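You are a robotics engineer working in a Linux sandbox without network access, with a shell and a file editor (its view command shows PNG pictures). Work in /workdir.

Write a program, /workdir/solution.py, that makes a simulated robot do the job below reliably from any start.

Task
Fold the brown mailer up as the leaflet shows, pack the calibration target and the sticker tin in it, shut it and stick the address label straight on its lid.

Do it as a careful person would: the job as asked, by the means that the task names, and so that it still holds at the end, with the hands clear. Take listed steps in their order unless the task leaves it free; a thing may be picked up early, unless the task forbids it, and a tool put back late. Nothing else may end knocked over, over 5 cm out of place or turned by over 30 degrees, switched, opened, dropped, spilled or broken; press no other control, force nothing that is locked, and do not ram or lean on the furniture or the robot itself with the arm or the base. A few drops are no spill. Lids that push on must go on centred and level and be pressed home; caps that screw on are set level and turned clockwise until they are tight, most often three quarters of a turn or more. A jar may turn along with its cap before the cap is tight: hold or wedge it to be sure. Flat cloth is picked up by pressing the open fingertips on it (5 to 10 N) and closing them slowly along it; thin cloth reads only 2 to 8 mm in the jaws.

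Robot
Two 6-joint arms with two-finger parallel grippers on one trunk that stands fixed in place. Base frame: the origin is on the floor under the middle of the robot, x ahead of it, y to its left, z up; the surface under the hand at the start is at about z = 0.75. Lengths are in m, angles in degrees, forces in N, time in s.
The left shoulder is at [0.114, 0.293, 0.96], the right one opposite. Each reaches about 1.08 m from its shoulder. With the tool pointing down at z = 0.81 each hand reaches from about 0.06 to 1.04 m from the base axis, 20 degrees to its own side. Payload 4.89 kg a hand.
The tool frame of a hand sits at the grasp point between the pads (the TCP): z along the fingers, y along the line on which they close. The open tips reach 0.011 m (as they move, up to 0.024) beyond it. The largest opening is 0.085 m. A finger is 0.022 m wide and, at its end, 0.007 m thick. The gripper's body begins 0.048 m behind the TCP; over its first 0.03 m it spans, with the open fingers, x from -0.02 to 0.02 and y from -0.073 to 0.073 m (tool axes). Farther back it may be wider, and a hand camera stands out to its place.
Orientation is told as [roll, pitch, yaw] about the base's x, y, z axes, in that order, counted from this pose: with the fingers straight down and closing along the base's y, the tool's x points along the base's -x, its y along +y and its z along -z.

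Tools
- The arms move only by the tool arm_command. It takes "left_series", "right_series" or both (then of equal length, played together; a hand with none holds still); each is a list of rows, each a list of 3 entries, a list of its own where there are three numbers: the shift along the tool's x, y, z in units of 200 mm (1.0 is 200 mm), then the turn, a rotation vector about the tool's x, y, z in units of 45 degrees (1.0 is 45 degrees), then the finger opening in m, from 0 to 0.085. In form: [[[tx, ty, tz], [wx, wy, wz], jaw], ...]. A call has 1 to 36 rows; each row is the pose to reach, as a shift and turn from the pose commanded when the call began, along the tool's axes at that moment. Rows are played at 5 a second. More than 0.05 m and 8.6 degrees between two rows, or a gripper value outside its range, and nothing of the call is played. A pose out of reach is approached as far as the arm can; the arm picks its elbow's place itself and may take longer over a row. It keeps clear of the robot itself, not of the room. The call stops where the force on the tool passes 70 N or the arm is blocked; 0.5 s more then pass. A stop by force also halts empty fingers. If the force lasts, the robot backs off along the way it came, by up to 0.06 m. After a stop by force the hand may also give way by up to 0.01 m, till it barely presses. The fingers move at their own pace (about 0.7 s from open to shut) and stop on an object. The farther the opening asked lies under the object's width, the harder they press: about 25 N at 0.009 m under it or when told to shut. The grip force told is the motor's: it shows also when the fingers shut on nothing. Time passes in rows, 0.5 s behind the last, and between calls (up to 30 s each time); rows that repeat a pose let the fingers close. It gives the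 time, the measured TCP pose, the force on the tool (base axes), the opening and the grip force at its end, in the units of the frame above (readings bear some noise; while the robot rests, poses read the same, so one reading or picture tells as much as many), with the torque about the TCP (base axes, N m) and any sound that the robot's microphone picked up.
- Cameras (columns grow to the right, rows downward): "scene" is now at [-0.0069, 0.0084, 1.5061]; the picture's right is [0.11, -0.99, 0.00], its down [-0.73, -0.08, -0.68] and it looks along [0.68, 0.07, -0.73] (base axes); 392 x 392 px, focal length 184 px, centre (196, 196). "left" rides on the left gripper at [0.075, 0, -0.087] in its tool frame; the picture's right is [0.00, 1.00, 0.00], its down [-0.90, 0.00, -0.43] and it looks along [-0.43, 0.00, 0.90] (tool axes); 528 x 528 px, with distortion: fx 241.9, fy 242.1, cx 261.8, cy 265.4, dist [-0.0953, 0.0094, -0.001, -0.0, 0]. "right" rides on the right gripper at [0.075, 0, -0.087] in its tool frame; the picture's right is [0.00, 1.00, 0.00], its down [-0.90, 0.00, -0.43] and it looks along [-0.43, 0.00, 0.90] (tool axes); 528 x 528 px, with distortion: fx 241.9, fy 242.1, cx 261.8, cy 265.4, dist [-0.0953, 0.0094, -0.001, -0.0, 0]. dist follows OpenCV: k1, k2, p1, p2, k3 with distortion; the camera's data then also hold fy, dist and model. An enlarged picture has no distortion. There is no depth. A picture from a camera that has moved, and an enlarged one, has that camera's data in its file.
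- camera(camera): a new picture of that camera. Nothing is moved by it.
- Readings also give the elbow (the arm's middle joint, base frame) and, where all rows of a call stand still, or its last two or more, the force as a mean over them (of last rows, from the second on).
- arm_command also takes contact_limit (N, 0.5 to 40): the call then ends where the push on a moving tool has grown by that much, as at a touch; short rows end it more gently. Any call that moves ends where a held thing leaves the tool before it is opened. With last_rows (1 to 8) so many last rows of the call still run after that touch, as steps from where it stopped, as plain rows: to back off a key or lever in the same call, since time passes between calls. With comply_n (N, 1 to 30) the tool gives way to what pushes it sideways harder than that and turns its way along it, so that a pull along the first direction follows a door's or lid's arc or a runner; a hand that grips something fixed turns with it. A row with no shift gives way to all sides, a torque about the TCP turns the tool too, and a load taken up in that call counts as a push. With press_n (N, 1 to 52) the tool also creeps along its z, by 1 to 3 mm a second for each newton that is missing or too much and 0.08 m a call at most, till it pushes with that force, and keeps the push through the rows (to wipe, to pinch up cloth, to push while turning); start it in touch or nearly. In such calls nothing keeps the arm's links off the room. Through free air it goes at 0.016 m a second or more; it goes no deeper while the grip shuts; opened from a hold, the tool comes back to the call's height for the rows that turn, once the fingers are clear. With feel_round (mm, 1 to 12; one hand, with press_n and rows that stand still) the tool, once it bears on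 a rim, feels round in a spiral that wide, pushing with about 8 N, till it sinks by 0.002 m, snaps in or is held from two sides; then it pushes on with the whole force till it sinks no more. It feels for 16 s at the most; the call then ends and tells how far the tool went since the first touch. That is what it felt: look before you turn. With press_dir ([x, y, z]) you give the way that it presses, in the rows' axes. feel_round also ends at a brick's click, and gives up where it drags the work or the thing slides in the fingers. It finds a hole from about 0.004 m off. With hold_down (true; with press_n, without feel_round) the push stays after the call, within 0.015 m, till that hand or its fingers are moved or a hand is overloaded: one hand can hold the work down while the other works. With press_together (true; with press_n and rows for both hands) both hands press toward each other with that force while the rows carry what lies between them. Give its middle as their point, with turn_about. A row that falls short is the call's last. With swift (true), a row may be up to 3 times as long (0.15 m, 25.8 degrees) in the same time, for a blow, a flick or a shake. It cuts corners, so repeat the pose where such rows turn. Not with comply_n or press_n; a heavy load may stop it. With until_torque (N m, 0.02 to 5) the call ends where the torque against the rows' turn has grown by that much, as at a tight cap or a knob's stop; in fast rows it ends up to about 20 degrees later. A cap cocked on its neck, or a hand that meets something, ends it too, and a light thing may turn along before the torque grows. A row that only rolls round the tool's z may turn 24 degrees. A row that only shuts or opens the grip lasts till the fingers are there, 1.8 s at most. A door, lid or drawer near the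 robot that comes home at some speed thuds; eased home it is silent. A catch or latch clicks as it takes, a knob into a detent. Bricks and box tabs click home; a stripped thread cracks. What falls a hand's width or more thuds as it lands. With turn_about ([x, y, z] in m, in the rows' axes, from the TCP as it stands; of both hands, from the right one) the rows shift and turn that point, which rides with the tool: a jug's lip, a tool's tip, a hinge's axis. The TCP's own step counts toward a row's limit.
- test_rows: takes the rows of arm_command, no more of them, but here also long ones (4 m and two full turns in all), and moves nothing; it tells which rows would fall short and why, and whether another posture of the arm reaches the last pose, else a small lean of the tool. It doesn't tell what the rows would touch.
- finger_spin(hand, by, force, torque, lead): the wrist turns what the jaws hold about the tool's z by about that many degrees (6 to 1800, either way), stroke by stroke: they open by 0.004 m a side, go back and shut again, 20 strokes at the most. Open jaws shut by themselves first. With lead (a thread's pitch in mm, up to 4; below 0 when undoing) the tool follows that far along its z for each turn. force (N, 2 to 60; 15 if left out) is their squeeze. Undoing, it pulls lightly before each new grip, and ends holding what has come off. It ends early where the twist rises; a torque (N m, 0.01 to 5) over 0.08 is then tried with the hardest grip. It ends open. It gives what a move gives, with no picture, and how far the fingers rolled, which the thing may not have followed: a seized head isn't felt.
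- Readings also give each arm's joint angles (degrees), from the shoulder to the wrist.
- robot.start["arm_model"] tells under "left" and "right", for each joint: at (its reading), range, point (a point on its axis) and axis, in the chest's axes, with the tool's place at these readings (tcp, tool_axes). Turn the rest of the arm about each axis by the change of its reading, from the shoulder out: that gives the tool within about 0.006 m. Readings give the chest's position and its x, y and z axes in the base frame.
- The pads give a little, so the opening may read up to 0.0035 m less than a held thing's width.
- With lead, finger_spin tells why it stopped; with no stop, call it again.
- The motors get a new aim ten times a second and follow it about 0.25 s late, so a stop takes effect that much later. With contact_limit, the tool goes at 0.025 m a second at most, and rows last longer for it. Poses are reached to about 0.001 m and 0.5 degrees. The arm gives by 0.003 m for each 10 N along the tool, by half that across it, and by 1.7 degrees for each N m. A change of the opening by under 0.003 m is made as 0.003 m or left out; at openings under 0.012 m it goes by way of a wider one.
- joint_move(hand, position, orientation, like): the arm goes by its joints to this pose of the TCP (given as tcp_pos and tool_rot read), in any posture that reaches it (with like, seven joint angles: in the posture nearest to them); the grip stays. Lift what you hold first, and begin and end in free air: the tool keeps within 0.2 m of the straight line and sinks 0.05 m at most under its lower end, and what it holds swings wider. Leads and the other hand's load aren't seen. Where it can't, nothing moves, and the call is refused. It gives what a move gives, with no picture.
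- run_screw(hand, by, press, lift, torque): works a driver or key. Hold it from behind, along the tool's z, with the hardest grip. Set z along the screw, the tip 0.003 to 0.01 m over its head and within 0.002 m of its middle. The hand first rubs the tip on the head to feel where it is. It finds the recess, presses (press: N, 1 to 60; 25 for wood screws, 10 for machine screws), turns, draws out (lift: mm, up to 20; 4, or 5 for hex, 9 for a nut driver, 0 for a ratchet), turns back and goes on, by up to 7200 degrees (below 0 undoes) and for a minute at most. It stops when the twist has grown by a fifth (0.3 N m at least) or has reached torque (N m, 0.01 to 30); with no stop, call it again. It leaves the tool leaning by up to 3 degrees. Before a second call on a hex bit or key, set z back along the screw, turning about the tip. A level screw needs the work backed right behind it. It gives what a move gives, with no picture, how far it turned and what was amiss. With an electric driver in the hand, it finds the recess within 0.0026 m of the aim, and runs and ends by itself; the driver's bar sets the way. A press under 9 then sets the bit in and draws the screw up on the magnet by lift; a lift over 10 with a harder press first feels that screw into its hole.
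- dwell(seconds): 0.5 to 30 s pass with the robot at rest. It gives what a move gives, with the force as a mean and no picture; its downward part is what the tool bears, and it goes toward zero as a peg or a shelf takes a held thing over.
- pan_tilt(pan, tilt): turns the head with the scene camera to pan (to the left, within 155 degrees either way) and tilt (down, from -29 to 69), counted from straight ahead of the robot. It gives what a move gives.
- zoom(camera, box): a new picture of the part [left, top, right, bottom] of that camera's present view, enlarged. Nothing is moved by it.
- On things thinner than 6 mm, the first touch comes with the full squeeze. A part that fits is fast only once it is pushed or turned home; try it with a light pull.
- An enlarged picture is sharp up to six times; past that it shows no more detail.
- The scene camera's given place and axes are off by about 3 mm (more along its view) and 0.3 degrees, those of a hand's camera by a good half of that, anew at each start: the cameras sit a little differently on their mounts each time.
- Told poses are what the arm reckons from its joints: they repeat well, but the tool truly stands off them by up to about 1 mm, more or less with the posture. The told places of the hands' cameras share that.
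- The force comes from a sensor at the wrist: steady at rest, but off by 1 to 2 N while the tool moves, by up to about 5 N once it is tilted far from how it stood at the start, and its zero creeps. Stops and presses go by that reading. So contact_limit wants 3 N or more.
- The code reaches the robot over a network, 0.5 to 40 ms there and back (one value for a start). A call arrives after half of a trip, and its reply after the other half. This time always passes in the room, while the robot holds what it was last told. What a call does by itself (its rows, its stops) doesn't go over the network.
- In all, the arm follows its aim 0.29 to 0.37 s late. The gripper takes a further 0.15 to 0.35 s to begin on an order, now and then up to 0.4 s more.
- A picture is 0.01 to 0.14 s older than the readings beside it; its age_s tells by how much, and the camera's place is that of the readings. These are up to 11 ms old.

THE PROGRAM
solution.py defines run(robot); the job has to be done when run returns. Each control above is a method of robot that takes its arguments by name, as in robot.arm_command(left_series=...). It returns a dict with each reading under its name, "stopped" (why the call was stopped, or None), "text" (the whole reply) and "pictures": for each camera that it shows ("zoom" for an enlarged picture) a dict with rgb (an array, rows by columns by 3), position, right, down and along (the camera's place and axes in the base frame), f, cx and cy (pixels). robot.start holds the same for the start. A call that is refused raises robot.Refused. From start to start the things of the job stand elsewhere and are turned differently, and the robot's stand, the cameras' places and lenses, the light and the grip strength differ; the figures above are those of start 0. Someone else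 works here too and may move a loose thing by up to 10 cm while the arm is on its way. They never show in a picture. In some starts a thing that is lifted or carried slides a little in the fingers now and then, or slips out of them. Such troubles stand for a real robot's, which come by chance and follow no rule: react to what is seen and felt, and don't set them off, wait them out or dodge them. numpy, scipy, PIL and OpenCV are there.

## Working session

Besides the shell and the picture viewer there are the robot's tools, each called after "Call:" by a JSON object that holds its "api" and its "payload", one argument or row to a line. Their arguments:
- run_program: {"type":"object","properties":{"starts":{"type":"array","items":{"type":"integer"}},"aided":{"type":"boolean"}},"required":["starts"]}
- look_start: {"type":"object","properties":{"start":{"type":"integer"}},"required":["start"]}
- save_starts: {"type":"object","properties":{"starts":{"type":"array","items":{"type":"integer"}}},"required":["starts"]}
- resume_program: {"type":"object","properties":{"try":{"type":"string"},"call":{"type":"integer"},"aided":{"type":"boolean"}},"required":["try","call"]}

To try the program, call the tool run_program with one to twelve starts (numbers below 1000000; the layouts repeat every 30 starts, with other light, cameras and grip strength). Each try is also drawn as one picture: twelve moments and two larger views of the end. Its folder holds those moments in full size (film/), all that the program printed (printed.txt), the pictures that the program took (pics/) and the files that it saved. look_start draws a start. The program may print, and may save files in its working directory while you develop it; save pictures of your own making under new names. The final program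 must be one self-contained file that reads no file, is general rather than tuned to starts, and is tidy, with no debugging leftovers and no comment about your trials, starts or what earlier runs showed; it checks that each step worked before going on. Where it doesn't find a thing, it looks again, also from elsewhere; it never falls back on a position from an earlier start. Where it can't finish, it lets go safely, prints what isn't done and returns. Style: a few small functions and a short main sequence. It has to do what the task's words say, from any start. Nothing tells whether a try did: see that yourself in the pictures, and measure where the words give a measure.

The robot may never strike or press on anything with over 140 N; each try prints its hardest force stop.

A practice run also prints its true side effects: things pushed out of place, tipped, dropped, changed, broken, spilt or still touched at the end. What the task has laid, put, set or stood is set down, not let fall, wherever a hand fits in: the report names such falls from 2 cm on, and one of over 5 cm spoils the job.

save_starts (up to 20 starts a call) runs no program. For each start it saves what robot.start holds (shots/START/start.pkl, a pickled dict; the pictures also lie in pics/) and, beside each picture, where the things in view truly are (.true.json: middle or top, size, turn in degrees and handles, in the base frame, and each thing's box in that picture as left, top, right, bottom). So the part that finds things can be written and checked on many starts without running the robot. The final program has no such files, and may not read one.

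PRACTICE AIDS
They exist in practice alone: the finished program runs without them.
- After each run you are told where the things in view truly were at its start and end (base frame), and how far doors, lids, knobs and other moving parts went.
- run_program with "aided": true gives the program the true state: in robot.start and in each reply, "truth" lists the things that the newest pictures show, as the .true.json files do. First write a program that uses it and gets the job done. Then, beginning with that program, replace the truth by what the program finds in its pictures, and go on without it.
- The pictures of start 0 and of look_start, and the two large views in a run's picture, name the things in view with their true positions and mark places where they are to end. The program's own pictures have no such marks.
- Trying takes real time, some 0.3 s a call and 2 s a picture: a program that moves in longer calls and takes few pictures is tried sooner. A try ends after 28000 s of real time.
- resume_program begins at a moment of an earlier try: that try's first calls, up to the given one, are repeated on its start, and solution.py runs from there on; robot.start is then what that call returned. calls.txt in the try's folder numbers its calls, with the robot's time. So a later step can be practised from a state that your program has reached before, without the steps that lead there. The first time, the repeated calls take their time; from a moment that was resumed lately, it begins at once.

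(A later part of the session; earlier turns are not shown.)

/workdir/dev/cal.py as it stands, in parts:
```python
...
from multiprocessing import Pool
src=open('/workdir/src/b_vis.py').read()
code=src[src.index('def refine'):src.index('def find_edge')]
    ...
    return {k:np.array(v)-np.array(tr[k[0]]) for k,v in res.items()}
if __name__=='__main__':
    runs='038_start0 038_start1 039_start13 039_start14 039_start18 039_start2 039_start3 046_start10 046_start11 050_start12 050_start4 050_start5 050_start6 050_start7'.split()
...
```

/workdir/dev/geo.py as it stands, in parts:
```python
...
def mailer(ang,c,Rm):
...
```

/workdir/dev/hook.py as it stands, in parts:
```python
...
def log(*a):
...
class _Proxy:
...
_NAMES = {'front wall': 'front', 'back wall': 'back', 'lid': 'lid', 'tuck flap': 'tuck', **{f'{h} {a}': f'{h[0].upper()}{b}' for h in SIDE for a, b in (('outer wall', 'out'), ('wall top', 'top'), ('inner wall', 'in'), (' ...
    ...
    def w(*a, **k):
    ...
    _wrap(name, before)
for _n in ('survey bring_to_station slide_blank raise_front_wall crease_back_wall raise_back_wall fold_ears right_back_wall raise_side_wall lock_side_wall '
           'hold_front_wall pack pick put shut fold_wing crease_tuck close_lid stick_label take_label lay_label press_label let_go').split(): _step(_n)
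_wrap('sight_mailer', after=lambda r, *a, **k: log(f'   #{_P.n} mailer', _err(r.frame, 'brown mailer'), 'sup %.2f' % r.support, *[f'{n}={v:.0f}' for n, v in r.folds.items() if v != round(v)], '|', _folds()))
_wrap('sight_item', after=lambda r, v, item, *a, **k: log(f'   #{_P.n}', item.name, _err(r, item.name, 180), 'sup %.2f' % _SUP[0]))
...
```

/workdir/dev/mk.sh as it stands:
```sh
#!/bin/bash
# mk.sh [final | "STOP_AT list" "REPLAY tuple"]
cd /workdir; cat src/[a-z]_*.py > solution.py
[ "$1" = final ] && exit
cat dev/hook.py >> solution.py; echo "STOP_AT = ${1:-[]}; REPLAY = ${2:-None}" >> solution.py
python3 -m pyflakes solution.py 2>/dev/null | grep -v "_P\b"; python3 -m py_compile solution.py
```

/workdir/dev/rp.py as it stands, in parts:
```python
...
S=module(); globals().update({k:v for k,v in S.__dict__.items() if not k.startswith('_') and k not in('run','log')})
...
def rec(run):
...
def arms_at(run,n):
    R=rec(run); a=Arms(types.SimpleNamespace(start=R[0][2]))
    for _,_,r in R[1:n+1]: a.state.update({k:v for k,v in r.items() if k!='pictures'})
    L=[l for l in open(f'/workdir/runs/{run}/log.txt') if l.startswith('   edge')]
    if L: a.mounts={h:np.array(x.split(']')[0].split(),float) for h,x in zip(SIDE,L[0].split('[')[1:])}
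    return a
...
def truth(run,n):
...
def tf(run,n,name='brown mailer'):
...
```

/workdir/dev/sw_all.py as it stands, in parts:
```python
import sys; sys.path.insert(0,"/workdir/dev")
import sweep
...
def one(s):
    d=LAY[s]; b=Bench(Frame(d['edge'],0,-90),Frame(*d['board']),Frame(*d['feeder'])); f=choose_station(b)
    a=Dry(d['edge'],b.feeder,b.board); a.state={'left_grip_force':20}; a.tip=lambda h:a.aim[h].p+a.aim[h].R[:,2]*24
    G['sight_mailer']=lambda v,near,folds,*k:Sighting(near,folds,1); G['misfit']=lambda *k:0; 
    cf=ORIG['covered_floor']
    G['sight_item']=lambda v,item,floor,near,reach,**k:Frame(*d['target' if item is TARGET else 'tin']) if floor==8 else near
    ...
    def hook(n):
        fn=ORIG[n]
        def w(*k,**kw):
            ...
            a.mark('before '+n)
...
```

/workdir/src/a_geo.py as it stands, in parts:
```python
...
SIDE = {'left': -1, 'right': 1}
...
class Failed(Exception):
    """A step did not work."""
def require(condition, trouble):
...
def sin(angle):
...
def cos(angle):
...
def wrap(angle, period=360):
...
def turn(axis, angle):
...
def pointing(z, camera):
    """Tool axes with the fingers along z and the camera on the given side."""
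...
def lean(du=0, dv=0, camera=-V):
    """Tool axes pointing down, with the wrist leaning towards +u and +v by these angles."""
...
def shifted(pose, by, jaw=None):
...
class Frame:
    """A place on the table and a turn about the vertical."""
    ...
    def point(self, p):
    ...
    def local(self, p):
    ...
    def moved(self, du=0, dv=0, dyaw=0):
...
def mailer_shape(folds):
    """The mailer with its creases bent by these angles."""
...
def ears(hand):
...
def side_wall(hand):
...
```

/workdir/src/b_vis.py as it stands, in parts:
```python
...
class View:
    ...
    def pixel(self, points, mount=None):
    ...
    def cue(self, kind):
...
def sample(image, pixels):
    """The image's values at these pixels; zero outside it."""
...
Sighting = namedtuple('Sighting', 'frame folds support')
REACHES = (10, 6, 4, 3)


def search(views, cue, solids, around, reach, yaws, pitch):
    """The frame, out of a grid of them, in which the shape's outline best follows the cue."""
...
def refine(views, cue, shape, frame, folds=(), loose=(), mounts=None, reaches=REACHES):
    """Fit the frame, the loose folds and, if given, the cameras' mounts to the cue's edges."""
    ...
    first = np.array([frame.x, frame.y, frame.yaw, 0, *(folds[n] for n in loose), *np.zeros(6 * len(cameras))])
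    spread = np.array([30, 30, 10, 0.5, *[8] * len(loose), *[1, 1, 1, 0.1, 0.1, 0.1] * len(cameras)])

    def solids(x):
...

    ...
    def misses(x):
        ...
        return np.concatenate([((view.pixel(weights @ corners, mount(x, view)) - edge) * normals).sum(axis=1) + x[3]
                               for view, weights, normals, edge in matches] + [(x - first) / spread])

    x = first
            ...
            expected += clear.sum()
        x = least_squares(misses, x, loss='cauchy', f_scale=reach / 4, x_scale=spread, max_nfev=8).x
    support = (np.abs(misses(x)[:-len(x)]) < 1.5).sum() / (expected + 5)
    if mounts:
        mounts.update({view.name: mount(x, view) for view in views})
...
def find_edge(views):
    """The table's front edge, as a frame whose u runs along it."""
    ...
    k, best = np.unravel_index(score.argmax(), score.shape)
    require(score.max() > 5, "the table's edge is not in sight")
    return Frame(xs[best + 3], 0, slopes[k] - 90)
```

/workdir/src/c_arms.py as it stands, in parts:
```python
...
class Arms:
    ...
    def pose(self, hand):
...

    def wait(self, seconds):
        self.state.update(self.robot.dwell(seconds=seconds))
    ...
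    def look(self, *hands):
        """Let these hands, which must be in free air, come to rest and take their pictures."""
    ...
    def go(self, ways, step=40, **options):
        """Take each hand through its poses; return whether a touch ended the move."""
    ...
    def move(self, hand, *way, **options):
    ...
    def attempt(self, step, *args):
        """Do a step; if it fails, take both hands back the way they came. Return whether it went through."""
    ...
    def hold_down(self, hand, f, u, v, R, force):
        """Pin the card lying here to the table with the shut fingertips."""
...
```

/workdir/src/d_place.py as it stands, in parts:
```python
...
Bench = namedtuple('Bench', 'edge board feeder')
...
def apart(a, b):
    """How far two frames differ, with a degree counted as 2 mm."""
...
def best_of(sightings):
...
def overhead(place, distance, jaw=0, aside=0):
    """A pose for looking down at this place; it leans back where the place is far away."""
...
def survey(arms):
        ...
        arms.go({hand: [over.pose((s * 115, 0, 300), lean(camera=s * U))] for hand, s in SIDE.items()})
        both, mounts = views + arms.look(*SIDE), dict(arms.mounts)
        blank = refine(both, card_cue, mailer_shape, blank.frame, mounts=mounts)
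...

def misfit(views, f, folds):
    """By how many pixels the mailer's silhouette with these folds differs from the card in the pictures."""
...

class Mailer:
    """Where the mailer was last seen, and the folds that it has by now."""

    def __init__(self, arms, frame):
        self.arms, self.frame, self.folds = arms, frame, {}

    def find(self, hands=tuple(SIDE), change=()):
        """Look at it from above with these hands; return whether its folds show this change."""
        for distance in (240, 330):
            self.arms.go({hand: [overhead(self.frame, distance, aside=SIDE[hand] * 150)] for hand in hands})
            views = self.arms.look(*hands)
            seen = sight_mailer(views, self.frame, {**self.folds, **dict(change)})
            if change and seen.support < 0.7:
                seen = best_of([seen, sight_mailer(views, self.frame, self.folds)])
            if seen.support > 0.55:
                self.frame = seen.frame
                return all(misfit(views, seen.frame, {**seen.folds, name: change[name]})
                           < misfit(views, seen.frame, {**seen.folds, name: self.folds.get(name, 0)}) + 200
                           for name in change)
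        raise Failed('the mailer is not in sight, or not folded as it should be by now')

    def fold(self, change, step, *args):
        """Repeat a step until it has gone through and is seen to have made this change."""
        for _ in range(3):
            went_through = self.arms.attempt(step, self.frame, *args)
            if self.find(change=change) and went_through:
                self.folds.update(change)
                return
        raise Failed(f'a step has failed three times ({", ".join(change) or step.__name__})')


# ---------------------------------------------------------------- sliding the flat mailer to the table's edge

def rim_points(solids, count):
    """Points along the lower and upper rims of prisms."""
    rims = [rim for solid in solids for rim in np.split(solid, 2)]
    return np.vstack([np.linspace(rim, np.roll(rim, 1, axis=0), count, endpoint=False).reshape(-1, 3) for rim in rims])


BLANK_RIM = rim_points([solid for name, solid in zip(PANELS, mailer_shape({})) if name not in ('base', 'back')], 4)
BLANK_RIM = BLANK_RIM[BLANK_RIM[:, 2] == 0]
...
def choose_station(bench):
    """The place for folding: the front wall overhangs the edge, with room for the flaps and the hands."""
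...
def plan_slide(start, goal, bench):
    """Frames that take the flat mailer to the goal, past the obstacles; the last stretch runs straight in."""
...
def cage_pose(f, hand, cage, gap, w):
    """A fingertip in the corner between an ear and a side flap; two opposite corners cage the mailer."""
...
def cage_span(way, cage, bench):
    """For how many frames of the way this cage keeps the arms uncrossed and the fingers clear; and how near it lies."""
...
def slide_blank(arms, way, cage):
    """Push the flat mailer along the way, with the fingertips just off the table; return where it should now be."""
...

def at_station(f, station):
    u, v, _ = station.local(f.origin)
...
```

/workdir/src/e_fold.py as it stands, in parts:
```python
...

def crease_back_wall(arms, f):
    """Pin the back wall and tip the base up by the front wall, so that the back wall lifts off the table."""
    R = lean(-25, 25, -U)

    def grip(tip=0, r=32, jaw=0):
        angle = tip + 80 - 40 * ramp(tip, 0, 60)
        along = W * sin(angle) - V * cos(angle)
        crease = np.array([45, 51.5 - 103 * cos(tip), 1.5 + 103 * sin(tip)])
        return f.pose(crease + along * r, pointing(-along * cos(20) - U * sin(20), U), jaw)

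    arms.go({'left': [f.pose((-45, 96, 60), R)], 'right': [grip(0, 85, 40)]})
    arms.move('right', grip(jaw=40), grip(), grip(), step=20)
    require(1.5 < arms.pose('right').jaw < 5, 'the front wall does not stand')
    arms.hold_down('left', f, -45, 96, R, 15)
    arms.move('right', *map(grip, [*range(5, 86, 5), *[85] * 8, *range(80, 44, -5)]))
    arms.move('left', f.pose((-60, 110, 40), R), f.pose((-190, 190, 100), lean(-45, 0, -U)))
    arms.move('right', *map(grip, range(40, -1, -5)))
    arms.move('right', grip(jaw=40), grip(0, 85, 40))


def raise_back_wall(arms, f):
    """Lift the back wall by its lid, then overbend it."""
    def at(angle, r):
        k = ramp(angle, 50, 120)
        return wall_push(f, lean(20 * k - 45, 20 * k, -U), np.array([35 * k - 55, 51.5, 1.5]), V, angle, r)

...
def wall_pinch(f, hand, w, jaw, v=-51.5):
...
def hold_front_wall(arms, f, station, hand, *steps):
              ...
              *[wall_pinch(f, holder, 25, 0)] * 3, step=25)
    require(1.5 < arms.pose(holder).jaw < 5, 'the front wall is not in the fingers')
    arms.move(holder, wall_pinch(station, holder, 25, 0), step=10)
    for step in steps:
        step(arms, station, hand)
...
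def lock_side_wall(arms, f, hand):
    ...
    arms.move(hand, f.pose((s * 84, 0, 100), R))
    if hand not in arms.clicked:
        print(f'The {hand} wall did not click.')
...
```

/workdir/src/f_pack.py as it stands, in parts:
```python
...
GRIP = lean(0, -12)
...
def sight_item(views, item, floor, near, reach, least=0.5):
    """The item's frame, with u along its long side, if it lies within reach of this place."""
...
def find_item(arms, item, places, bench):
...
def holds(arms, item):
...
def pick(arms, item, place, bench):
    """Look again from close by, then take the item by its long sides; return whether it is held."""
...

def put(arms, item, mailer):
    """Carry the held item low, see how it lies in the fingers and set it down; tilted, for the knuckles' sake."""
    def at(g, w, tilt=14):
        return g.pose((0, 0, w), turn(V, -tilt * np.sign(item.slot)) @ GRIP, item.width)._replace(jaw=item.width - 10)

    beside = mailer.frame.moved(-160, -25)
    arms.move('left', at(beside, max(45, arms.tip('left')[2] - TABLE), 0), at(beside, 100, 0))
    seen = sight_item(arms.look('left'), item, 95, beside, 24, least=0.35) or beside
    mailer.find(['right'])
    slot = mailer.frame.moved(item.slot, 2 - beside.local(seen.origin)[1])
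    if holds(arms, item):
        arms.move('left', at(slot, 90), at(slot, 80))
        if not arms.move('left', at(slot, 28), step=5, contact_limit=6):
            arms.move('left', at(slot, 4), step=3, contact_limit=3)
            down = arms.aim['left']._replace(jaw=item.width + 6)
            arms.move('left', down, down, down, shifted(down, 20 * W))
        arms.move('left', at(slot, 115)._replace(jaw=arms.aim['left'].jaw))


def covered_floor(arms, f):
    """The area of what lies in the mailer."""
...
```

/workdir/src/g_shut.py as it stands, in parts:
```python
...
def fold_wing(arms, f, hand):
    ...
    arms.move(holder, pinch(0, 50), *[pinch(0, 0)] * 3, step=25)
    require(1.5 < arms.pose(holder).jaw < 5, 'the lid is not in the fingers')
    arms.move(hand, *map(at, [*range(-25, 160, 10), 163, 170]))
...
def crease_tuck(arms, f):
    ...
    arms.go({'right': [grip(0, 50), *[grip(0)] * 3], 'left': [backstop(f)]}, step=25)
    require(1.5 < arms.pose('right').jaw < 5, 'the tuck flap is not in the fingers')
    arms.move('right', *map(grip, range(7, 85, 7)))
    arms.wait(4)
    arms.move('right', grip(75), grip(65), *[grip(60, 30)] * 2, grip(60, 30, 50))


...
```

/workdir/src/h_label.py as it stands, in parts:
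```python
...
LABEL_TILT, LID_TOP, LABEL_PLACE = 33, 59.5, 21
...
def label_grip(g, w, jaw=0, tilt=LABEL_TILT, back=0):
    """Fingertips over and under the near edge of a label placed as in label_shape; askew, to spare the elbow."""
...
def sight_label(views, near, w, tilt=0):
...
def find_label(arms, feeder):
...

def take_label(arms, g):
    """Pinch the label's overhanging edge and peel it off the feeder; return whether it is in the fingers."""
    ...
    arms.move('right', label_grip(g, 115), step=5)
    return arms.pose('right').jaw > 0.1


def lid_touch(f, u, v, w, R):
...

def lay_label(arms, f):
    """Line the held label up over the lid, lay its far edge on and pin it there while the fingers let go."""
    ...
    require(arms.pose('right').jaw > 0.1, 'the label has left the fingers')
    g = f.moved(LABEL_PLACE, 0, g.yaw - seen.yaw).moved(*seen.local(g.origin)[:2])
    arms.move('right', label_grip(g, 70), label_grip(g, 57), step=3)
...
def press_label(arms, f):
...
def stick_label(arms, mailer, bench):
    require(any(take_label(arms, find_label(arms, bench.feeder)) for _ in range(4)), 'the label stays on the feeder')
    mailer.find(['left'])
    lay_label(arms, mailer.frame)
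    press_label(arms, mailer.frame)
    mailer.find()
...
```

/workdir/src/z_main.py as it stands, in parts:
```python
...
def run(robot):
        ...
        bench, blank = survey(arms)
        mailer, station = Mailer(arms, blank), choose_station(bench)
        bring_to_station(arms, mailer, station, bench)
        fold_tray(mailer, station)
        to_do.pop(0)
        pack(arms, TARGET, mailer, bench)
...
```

View /tmp/a.png

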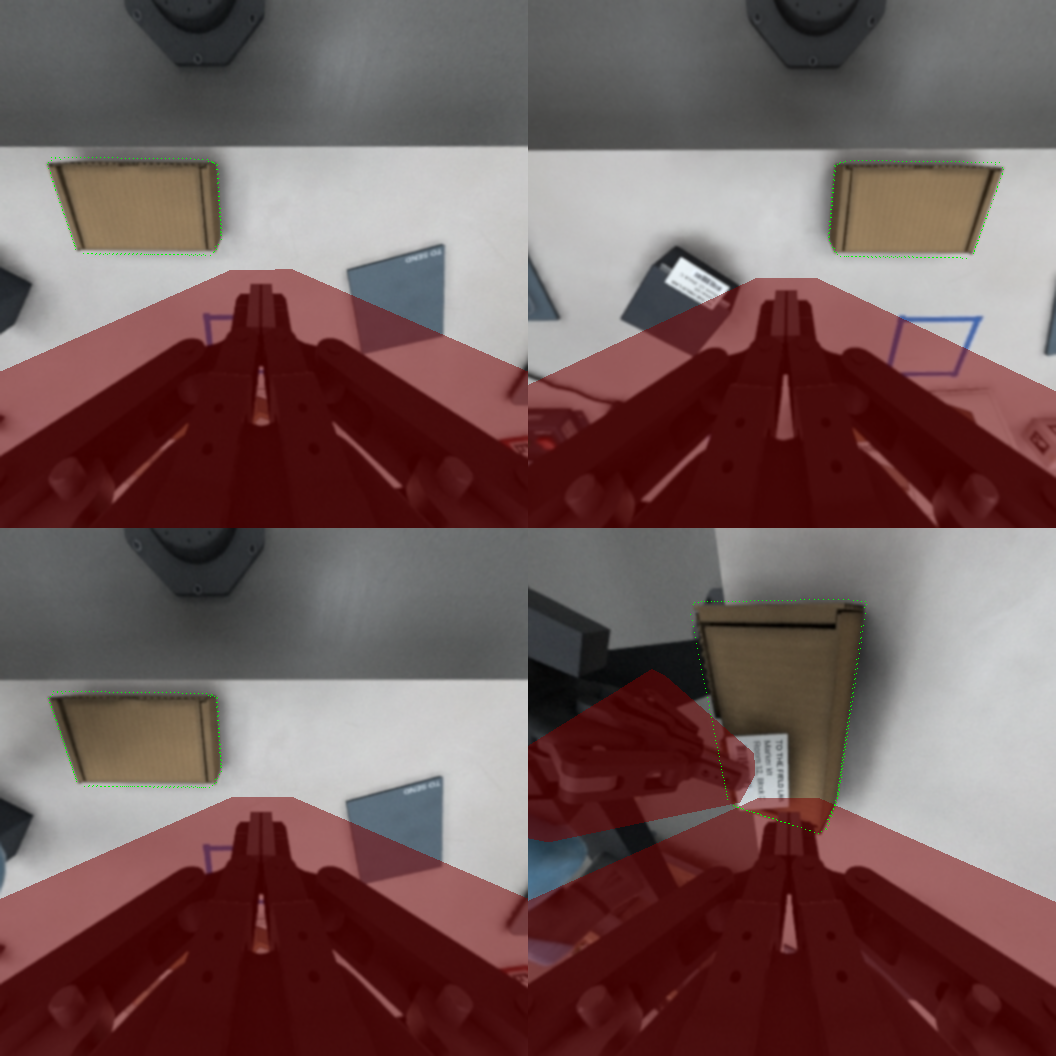

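```bash
cd /workdir; cp -r src keep/src_v2; cat > /tmp/ed.py <<'E'
def sub(fn,a,b):
    s=open('/workdir/src/'+fn).read(); assert s.count(a)==1,(fn,a,s.count(a)); open('/workdir/src/'+fn,'w').write(s.replace(a,b))
def between(fn,a,b,new):
    s=open('/workdir/src/'+fn).read(); i=s.index(a); j=s.index(b,i) if b else len(s); open('/workdir/src/'+fn,'w').write(s[:i]+new+s[j:])
E
cp /tmp/ed.py dev/ed.py; cat > /tmp/e1.py <<'E'
import sys; sys.path.insert(0,'/workdir/dev')
from ed import *
sub('b_vis.py',"""    spread = np.array([30, 30, 10, 0.5, *[8] * len(loose), *[1, 1, 1, 0.1, 0.1, 0.1] * len(cameras)])
""","""    spread = np.array([60, 60, 20, 1, *[15] * len(loose), *[1, 1, 1, 0.1, 0.1, 0.1] * len(cameras)])
    leeway = np.array([np.inf] * 4 + [18] * len(loose) + [np.inf] * 6 * len(cameras))
""")
sub('b_vis.py',"""                               for view, weights, normals, edge in matches] + [(x - first) / spread])
""","""                               for view, weights, normals, edge in matches])

    def costs(x):
        return np.concatenate([misses(x), np.tile((x - first) / spread, PRIOR_WEIGHT)])
""")
sub('b_vis.py',"""        x = least_squares(misses, x, loss='cauchy', f_scale=reach / 4, x_scale=spread, max_nfev=8).x
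    support = (np.abs(misses(x)[:-len(x)]) < 1.5).sum() / (expected + 5)
""","""        x = least_squares(costs, x, bounds=(first - leeway, first + leeway), loss='cauchy', f_scale=reach / 4,
                          x_scale=spread, max_nfev=8).x
    support = (np.abs(misses(x)) < 1.5).sum() / (expected + 5)
""")
sub('b_vis.py',"REACHES = (10, 6, 4, 3)\n","REACHES, PRIOR_WEIGHT = (10, 6, 4, 3), 8\n")
sub('b_vis.py',"""as a frame whose u runs along it.\"\"\"""","""as a frame whose u runs along it; None if it is not seen.\"\"\"""")
sub('b_vis.py',"""    require(score.max() > 5, "the table's edge is not in sight")
    return Frame(xs[best + 3], 0, slopes[k] - 90)""","""    return Frame(xs[best + 3], 0, slopes[k] - 90) if score.max() > 5 else None""")

sub('c_arms.py',"""    def wait(self, seconds):""","""    def pinches_card(self, hand):
        return 1.5 < self.pose(hand).jaw < 5

    def wait(self, seconds):""")

between('d_place.py',"        both, mounts = views","def misfit",'''        views, mounts = views + arms.look(*SIDE), dict(arms.mounts)
        blank = refine(views, card_cue, mailer_shape, blank.frame, mounts=mounts)
        for view in views:
            view.mount = mounts[view.name]
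        edge = find_edge(views)
        if blank.support > 0.7 and edge:
            arms.mounts = mounts
            return Bench(edge, board.frame, feeder), blank.frame
    raise Failed("the mailer, the kitting board, the label feeder or the table's edge is not in sight")


def sight_mailer(views, near, folds, reach=120):
    loose = [name for name in ('front', 'back', 'lid') if folds.get(name, 90) < 90]
    seen = refine(views, card_cue, mailer_shape, near, folds, loose)
    if seen.support < 0.7:
        yaws = near.yaw + np.arange(-0.35 * reach, 0.35 * reach + 1, 6)
        found = search(views, card_cue, mailer_shape(folds), near, reach, yaws, 8)
        seen = best_of([seen, refine(views, card_cue, mailer_shape, found, folds, loose)])
    return seen


''')
between('d_place.py',"class Mailer:","# ---------------------------------------------------------------- sliding",'''class Mailer:
    """Where the mailer was last seen, the station where it is worked on, and the folds that it has by now."""

    def __init__(self, arms, bench, frame):
        self.arms, self.bench, self.frame, self.station, self.folds = arms, bench, frame, choose_station(bench), {}

    def find(self, hands=tuple(SIDE), change=()):
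        """Look at it from above with these hands; return whether its folds show this change."""
        for distance, reach in ((240, 120), (330, 240)):
            self.arms.go({hand: [overhead(self.frame, distance, aside=SIDE[hand] * 150)] for hand in hands})
            views = self.arms.look(*hands)
            seen = sight_mailer(views, self.frame, {**self.folds, **dict(change)}, reach)
            if change and seen.support < 0.7:
                seen = best_of([seen, sight_mailer(views, self.frame, self.folds, reach)])
            if seen.support > 0.55:
                self.frame = seen.frame
                return all(misfit(views, seen.frame, {**seen.folds, name: change[name]})
                           < misfit(views, seen.frame, {**seen.folds, name: self.folds.get(name, 0)}) + 200
                           for name in change)
        raise Failed('the mailer is not in sight, or not folded as it should be by now')

    def place(self):
        """Bring it to its station, unless it is there: slid while it is flat, later on led by its front wall."""
        for _ in range(8):
            u, v, _ = self.station.local(self.frame.origin)
            if abs(u) < 15 and -8 < v < 20 and abs(wrap(self.frame.yaw - self.station.yaw)) < 7:
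                return
            if not self.folds:
                self.arms.attempt(slide_to_station, self)
            elif self.arms.attempt(hold_front_wall, self.frame, self.station, 'left'):
                self.frame = self.station
            self.find(['right'] if self.folds else SIDE)
        raise Failed("the mailer does not get to the table's edge")

    def fold(self, change, step, *args):
        """Repeat a step until it has gone through and is seen to have made this change."""
        for _ in range(3):
            self.place()
            went_through = self.arms.attempt(step, self.frame, *args)
            if self.find(change=change) and went_through:
                self.folds.update(change)
                return
        raise Failed(f'a step has failed three times ({", ".join(change)})')


''')
between('d_place.py',"def at_station",None,'''def slide_to_station(arms, mailer):
    """Slide the flat mailer as far towards its station as one placing of the fingers allows."""
    f = mailer.frame
    way = plan_slide(f, mailer.station, mailer.bench)
    span, _, cage = max((*cage_span(way, (a, b), mailer.bench), (a, b)) for a in (-1, 1) for b in (-1, 1))
    require(span > 2, 'there is no room for the fingers beside the flat mailer')
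    arms.go({hand: [cage_pose(f, hand, cage, 8, 130), cage_pose(f, hand, cage, 8, 70)] for hand in SIDE})
    seen = sight_mailer(arms.look(*SIDE), f, {})
    require(seen.support > 0.4 and apart(seen.frame, f) < 7, 'the mailer is not where it was')
    mailer.frame = slide_blank(arms, way[:span], cage)


''')

between('e_fold.py',"def crease_back_wall","def raise_back_wall",'''def crease_back_wall(arms, f):
    """Pin the back wall and tip the base up by the front wall; once the base is down again, the lid stands off the table."""
    def grip(tip, jaw=0, r=9):
        angle = min(tip + 85, 125)
        along = W * sin(angle) - V * cos(angle)
        crease = np.array([45, 51.5 - 103 * cos(tip), 1.5 + 103 * sin(tip)])
        return f.pose(crease + along * r, pointing(-along * cos(20) - U * sin(20), U), jaw)

    R, base_down = lean(-25, 25, -U), [grip(tip, 70) for tip in range(40, -1, -8)]
    arms.go({'left': [f.pose((-45, 96, 60), R)], 'right': [grip(40, 70, 85)]})
    arms.hold_down('left', f, -45, 96, R, 15)
    for _ in range(3):
        arms.move('right', grip(40, 70, 85), *base_down, *[grip(0)] * 5)
        require(arms.pinches_card('right'), 'the front wall does not stand')
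        arms.move('right', *map(grip, range(5, 86, 5)))
        arms.wait(5)
        if arms.pinches_card('right'):
            arms.move('right', *map(grip, range(80, 39, -5)))
            break
        arms.move('right', grip(85, 70, 85))
    arms.go({'right': base_down[:1] * 4, 'left': [f.pose((-60, 110, 40), R), f.pose((-190, 190, 100), lean(-45, 0, -U))]})
    arms.move('right', *base_down, base_down[-1], grip(0, 70, 85))


''')
sub('e_fold.py',"""    require(1.5 < arms.pose(holder).jaw < 5, 'the front wall is not in the fingers')
    arms.move(holder, wall_pinch(station, holder, 25, 0), step=10)
""","""    require(arms.pinches_card(holder), 'the front wall is not in the fingers')
    arms.move(holder, wall_pinch(station, holder, 25, 0), step=10)
    require(arms.pinches_card(holder), 'the front wall has left the fingers')
""")
between('e_fold.py',"    if hand not in arms.clicked",None,'''

def fold_tray(arms, mailer):
    mailer.find()
    mailer.fold({'front': 85}, raise_front_wall)
    mailer.fold({'back': 40, 'lid': 0}, crease_back_wall)
    mailer.fold({'back': 86}, raise_back_wall)
    for hand in SIDE:
        mailer.fold(ears(hand), hold_front_wall, mailer.station, hand, fold_ears)
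    for hand, *first in (('right', right_back_wall), ('left',)):
        for _ in range(2):
            if hand not in arms.clicked:
                mailer.fold(side_wall(hand), hold_front_wall, mailer.station, hand, *first, raise_side_wall, lock_side_wall)
    mailer.folds.update(front=90, back=90)
    mailer.station = mailer.station.moved(0, 53)


''')

between('f_pack.py',"def put(","def covered_floor",'''def put(arms, item, mailer):
    """Carry the held item low, see how it lies in the fingers and set it down; tilted, for the knuckles' sake."""
    def at(g, w, tilt=14):
        return g.pose((0, 0, w), turn(V, -tilt * np.sign(item.slot)) @ GRIP, item.width)._replace(jaw=item.width - 10)

    f, beside = mailer.frame, mailer.frame.moved(-160, -25)
    arms.move('left', at(beside.moved(-60), 45, 0), at(beside, 45, 0))
    seen = sight_item(arms.look('left'), item, 40, beside, 24, least=0.35) or beside
    mailer.find(['right'])
    require(holds(arms, item), f'the {item.name} has left the fingers')
    require(apart(f, mailer.frame) < 8, 'the mailer is not where it was')
    slot = mailer.frame.moved(item.slot, 2 - beside.local(seen.origin)[1])
    arms.move('left', at(beside, 90, 0), at(slot, 90), at(slot, 80))
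    require(not arms.move('left', at(slot, 28), step=5, contact_limit=6), f'the {item.name} has met something')
    arms.move('left', at(slot, 4), step=3, contact_limit=3)
    down = arms.aim['left']._replace(jaw=item.width + 6)
    arms.move('left', down, down, down, shifted(down, 20 * W), at(slot, 115)._replace(jaw=down.jaw))


''')
between('f_pack.py',"def covered_floor",None,'''def covered_floor(arms, mailer):
    """The area of what lies in the mailer."""
    arms.move('left', overhead(mailer.frame.moved(-15, -10), 170, 70))
    view, = arms.look('left')
    f = sight_mailer([view], mailer.frame, mailer.folds).frame
    inside = f.point([(u, v, 20) for u in range(-76, 77, 2) for v in range(-40, 47, 2)])
    return 4 * sample((1 - view.cue(card_cue)) * view.clear, view.pixel(inside)).sum()


def pack(arms, item, mailer, bench, packed=()):
    enough = sum(other.length * other.width for other in packed) + 0.6 * item.length * item.width
    places = [bench.board, mailer.station.moved(-190, -25), bench.board.moved(-60, -60), bench.board.moved(60, 60)]
    for _ in range(8):
        mailer.place()
        if holds(arms, item) or pick(arms, item, find_item(arms, item, places, bench), bench):
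            if arms.attempt(put, item, mailer) and covered_floor(arms, mailer) > enough:
                return
    raise Failed(f'the {item.name} does not get into the mailer')


''')
sub('g_shut.py',"require(1.5 < arms.pose(holder).jaw < 5, 'the lid","require(arms.pinches_card(holder), 'the lid")
sub('g_shut.py',"require(1.5 < arms.pose('right').jaw < 5, 'the tuck flap is not in the fingers')","require(arms.pinches_card('right'), 'the tuck flap is not in the fingers')")
sub('g_shut.py',"""    arms.wait(4)
    arms.move('right', grip(75)""","""    arms.wait(4)
    require(arms.pinches_card('right'), 'the tuck flap has left the fingers')
    arms.move('right', grip(75)""")
sub('h_label.py',"""    return arms.pose('right').jaw > 0.1
""","""    return holds_label(arms)
""")
sub('h_label.py',"def take_label","""def holds_label(arms):
    return 0.1 < arms.pose('right').jaw < 1.5


def take_label""")
between('h_label.py',"def lay_label","    g = f.moved(LABEL_PLACE, 0, g.yaw",'''def lay_label(arms, mailer):
    """Line the held label up over the lid, lay its far edge on and pin it there while the fingers let go."""
    mailer.find(['left'])
    f = mailer.frame
    R, g = lean(-12, 25, -U), f.moved(LABEL_PLACE, -3)
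    arms.go({'left': [f.pose((-50, 30, 200), lean(-40, 0)), lid_touch(f, 0, 60, 130, R)],
             'right': [label_grip(g.moved(80, 10), 115), label_grip(g, 110), label_grip(g, 72)]})
    views = arms.look('left')
    require(holds_label(arms), 'the label has left the fingers')
    require(apart(sight_mailer(views, f, mailer.folds).frame, f) < 8, 'the mailer is not where it was')
    seen = sight_label(views, g.moved(0, 3), 72, LABEL_TILT) or g.moved(0, 3)
''')
between('h_label.py',"    require(any(take_label","    press_label(arms, mailer.frame)",'''    require(any((holds_label(arms) or take_label(arms, find_label(arms, bench.feeder))) and arms.attempt(lay_label, mailer)
                for _ in range(6)), 'the label does not get from the feeder onto the lid')
''')
between('z_main.py',"        mailer, station =","        to_do.pop(0)","""        mailer = Mailer(arms, bench, blank)
        fold_tray(arms, mailer)
""")
E
python3 /tmp/e1.py; sed -i "s/'survey bring_to_station slide_blank/'survey slide_to_station slide_blank/" dev/hook.py; sed -i 's/M=Mailer(a,f); G\[.fold_tray.\](M,f)/M=Mailer(a,b,f); G["fold_tray"](a,M)/; s/if n==.hold_front_wall.: M.frame=k\[2\]/if n=="lock_side_wall": a.clicked.add(k[2])/; s/a.state={/a.clicked=set(); a.pinches_card=lambda h:True; G["holds_label"]=lambda a:not getattr(a,"label_there",True); a.state={/' dev/sw_all.py; dev/mk.sh; OMP_NUM_THREADS=1 timeout 550 python3 dev/sw_all.py 0 1 2 3 10 11 12 13
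```

```text
0 edge 490 y=60 t=421 pick: board=-12(l); pick: board=-11(l); take_label: feeder=7(r); lay_label: hands=5()
1 edge 440 y=105 t=421 fold_ears right: feeder=10(rw3); raise_side_wall right: table=12(r hand); raise_side_wall left: table=12(l hand); pick: board=-12(l); pick: board=-11(l); take_label: feeder=7(r); lay_label: hands=5()
2 edge 540 y=-40 t=416 pick: board=-12(l); pick: board=-11(l); take_label: feeder=7(r); lay_label: hands=5()
3 edge 490 y=60 t=417 pick: board=-12(l); pick: board=-11(l); take_label: feeder=7(r); lay_label: hands=5()
10 edge 590 y=-60 t=421 fold_ears right: feeder=8(r); pick: board=-12(l); pick: board=-11(l); take_label: feeder=7(r); lay_label: joint=-1(l2) hands=5()
11 edge 390 y=80 t=422 fold_ears left: joint=-2(l2); raise_side_wall right: joint=0(r2) table=10(r hand); raise_side_wall left: joint=0(l2) table=10(l hand); pick: board=-12(l); pick: board=-11(l); take_label: feeder=7(r); lay_label: hands=5()
12 edge 440 y=70 t=422 raise_side_wall right: table=12(r hand); raise_side_wall left: table=12(l hand); pick: board=-12(l); pick: board=-11(l); take_label: feeder=7(r); lay_label: hands=5()
13 edge 440 y=60 t=418 raise_side_wall right: table=12(r hand); raise_side_wall left: table=12(l hand); pick: board=-12(l); pick: board=-11(l); take_label: feeder=7(r); lay_label: hands=5()
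```

```bash
cd /workdir; cat > dev/vall.py <<'E'
import sys,re,os; os.environ['OMP_NUM_THREADS']='1'; sys.path.insert(0,'/workdir/dev')
from rp import *
from multiprocessing import Pool
S._P=types.SimpleNamespace(n=0,truth={},echo=False); S.log=lambda *a:None
def model(T):
    t={S._NAMES[k[13:]]:x['now'] for k,x in T.items() if 'now' in x and k[13:] in S._NAMES}; F={}
    if t.get('front',0)>40: F['front']=85
    if t.get('back',0)>20: F.update(back=40 if t['back']<60 else 86,lid=0)
    for h in SIDE:
        H=h[0].upper()
        if t.get(H+'fe',0)>50: F.update(ears(h))
        if t.get(H+'in',0)>50: F.update(side_wall(h))
        if t.get(H+'wing',0)>50: F[h+' wing']=92
    if 'left inner' in F and 'right inner' in F: F.update(front=90,back=90)
    if t.get('lid',0)>50: F.update(lid=91,tuck=90)
    return F
def one(run):
    L=open(f'/workdir/runs/{run}/log.txt').read().split('\n'); R=rec(run); out=[]
    cams=[n for n,c in enumerate(R) if c[0]=='camera']
    V4=[view(run,n) for n in cams[:4]]; mounts={h:np.zeros(6) for h in SIDE}
    for x in V4: x.mount=np.zeros(6)
    s=refine(V4,card_cue,mailer_shape,tf(run,cams[0]),mounts=mounts)
    for x in V4: x.mount=mounts[x.name]
    e=find_edge(V4); print(run,'edge',e and (e.x,round(e.yaw,1)),'sup %.2f'%s.support,*mounts.values(),flush=True); seen=set()
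    for k,l in enumerate(L):
        m=re.match(r'\s+#(\d+) (mailer|covered|label) ',l)
        if not m or m[1] in seen or m[2]=='label' and 'tilt3' not in l[:80].replace('tilt3 ',''): continue
        n=int(m[1]); seen.add(m[1]); ns=[n-1,n] if R[n-1][0]=='camera' else [n]
        vs=[view(run,k) for k in ns]; F=model(truth(run,n)); f=tf(run,n)
        for x in vs: x.mount=mounts[x.name]
        s=sight_mailer(vs,f.moved(2,3,1),F); out.append((m[2] if m[2]!='mailer' else f'{len(F)} folds',run,n,*f.local(s.frame.origin)[:2],wrap(s.frame.yaw-f.yaw),s.support))
    return out
if __name__=='__main__':
    runs=sys.argv[1:] or '039_start13 039_start2 046_start10 046_start11 050_start12 050_start4 050_start41 050_start5 050_start6'.split()
    A=sum(Pool(2).map(one,runs),[])
    for kind in sorted({a[0] for a in A}):
        B=[a for a in A if a[0]==kind]; E=np.array([a[3:] for a in B]); w=B[E[:,3].argmin()]
        print(f'{kind:9s} n={len(B)} mean',E[:,:3].mean(0),'max',np.abs(E[:,:3]).max(0),'sup %.2f min %.2f'%(E[:,3].mean(),E[:,3].min()),w[1:3])
E
time python3 dev/vall.py; cat > /tmp/t.py <<'E'
import sys,time; sys.path.insert(0,'/workdir/dev')
from vall import *
run='050_start5'
for n,reach in ((183,120),(186,120),(186,240)):
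    t=time.process_time(); s=sight_mailer([view(run,n)],tf(run,174),model(truth(run,n)),reach); f=tf(run,n); print(n,f.local(s.frame.origin),wrap(s.frame.yaw-f.yaw),s.support,time.process_time()-t)
E
python3 /tmp/t.py
```

```text
046_start10 edge (np.float64(591.0), np.float64(-90.0)) sup 0.96 [-0.2  0.   0.2 -0.  -0.  -0. ] [ 0.6  0.   5.9 -0.   0.   0. ]
039_start13 edge (np.float64(441.0), np.float64(-90.0)) sup 0.96 [-0.1  3.1 -1.5  0.  -0.2 -0. ] [ 0.   1.3  2.2 -0.  -0.   0. ]
039_start2 edge (np.float64(540.0), np.float64(-89.8)) sup 0.96 [-0.2  0.1  0.2 -0.  -0.  -0. ] [-0.1 -0.2  4.2  0.  -0.   0. ]
050_start12 edge (np.float64(441.0), np.float64(-89.8)) sup 0.96 [-0.4  2.3  1.7 -0.  -0.  -0. ] [-0.1 -0.1 -1.   0.1  0.3 -0.1]
046_start11 edge (np.float64(391.0), np.float64(-90.0)) sup 0.96 [-0.  -0.7  3.3  0.   0.3 -0. ] [ 0.2 -1.   0.7  0.   0.  -0.1]
050_start4 edge (np.float64(491.0), np.float64(-89.8)) sup 0.96 [ 0.1  1.6  0.3 -0.   0.   0. ] [ 0.3 -0.5  0.1  0.   0.2  0. ]
050_start41 edge (np.float64(391.0), np.float64(-90.2)) sup 0.95 [-1.4  0.1  1.3 -0.  -0.   0. ] [-0.3  2.6  0.3 -0.  -0.  -0. ]
050_start5 edge (np.float64(540.0), np.float64(-90.2)) sup 0.94 [ 1.5 -0.2 -1.4  0.1  0.   0.1] [ 0.1  0.1  0.3 -0.3 -0.   0. ]
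050_start6 edge (np.float64(441.0), np.float64(-90.2)) sup 0.94 [ 0.1  0.  -0.4  0.  -0.  -0. ] [-0.2  0.4  3.  -0.  -0.   0. ]
0 folds   n=47 mean [ 0.5 -0.5  0.3] max [2.2 2.6 0.9] sup 0.88 min 0.62 ('046_start10', 16)
1 folds   n=5 mean [ 0.3 -1.4 -0.1] max [1.1 2.9 0.4] sup 0.93 min 0.89 ('050_start6', 36)
10 folds  n=7 mean [ 0.2 -0.7  0.2] max [1.7 1.7 0.7] sup 0.93 min 0.79 ('039_start13', 104)
13 folds  n=34 mean [ 0.3 -0.5  0.1] max [1.5 2.4 0.6] sup 0.97 min 0.95 ('046_start10', 159)
14 folds  n=4 mean [ 0.6 -0.3  0.1] max [1.7 1.7 0.5] sup 0.96 min 0.94 ('046_start10', 221)
15 folds  n=6 mean [ 0.4 -0.3  0. ] max [1.1 1.6 0.5] sup 0.95 min 0.94 ('046_start10', 231)
16 folds  n=17 mean [ 0.1 -0.8  0.1] max [1.9 2.2 0.7] sup 0.97 min 0.94 ('046_start10', 247)
3 folds   n=14 mean [ 0.2 -1.  -0. ] max [1.9 2.5 0.5] sup 0.90 min 0.74 ('046_start10', 75)
5 folds   n=7 mean [ 0.4 -0.6 -0. ] max [1.4 2.8 0.4] sup 0.92 min 0.90 ('039_start2', 68)
7 folds   n=7 mean [ 0.4 -0.9 -0. ] max [1.3 3.  0.2] sup 0.95 min 0.93 ('046_start10', 99)
covered   n=9 mean [ 0.8 -1.   0.1] max [1.6 2.3 0.4] sup 0.97 min 0.97 ('046_start10', 207)
label     n=4 mean [ 1.1 -0.3 -0.1] max [2.2 0.8 0.5] sup 0.90 min 0.87 ('039_start2', 220)
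183 [-52.6  23.1   0. ] -70.34078486609239 0.18235294117647058 1.360363205
186 [-0.3  1.9  0. ] 0.3845780309080453 0.782051282051282 1.062743515
186 [-1.9  1.4  0. ] 0.1474082971748487 0.9627329192546584 3.6310853859999996
real	0m57.172s
user	1m39.694s
sys	0m1.369s
```

```bash
cd /workdir; dev/mk.sh
```

```text
(no output)
```

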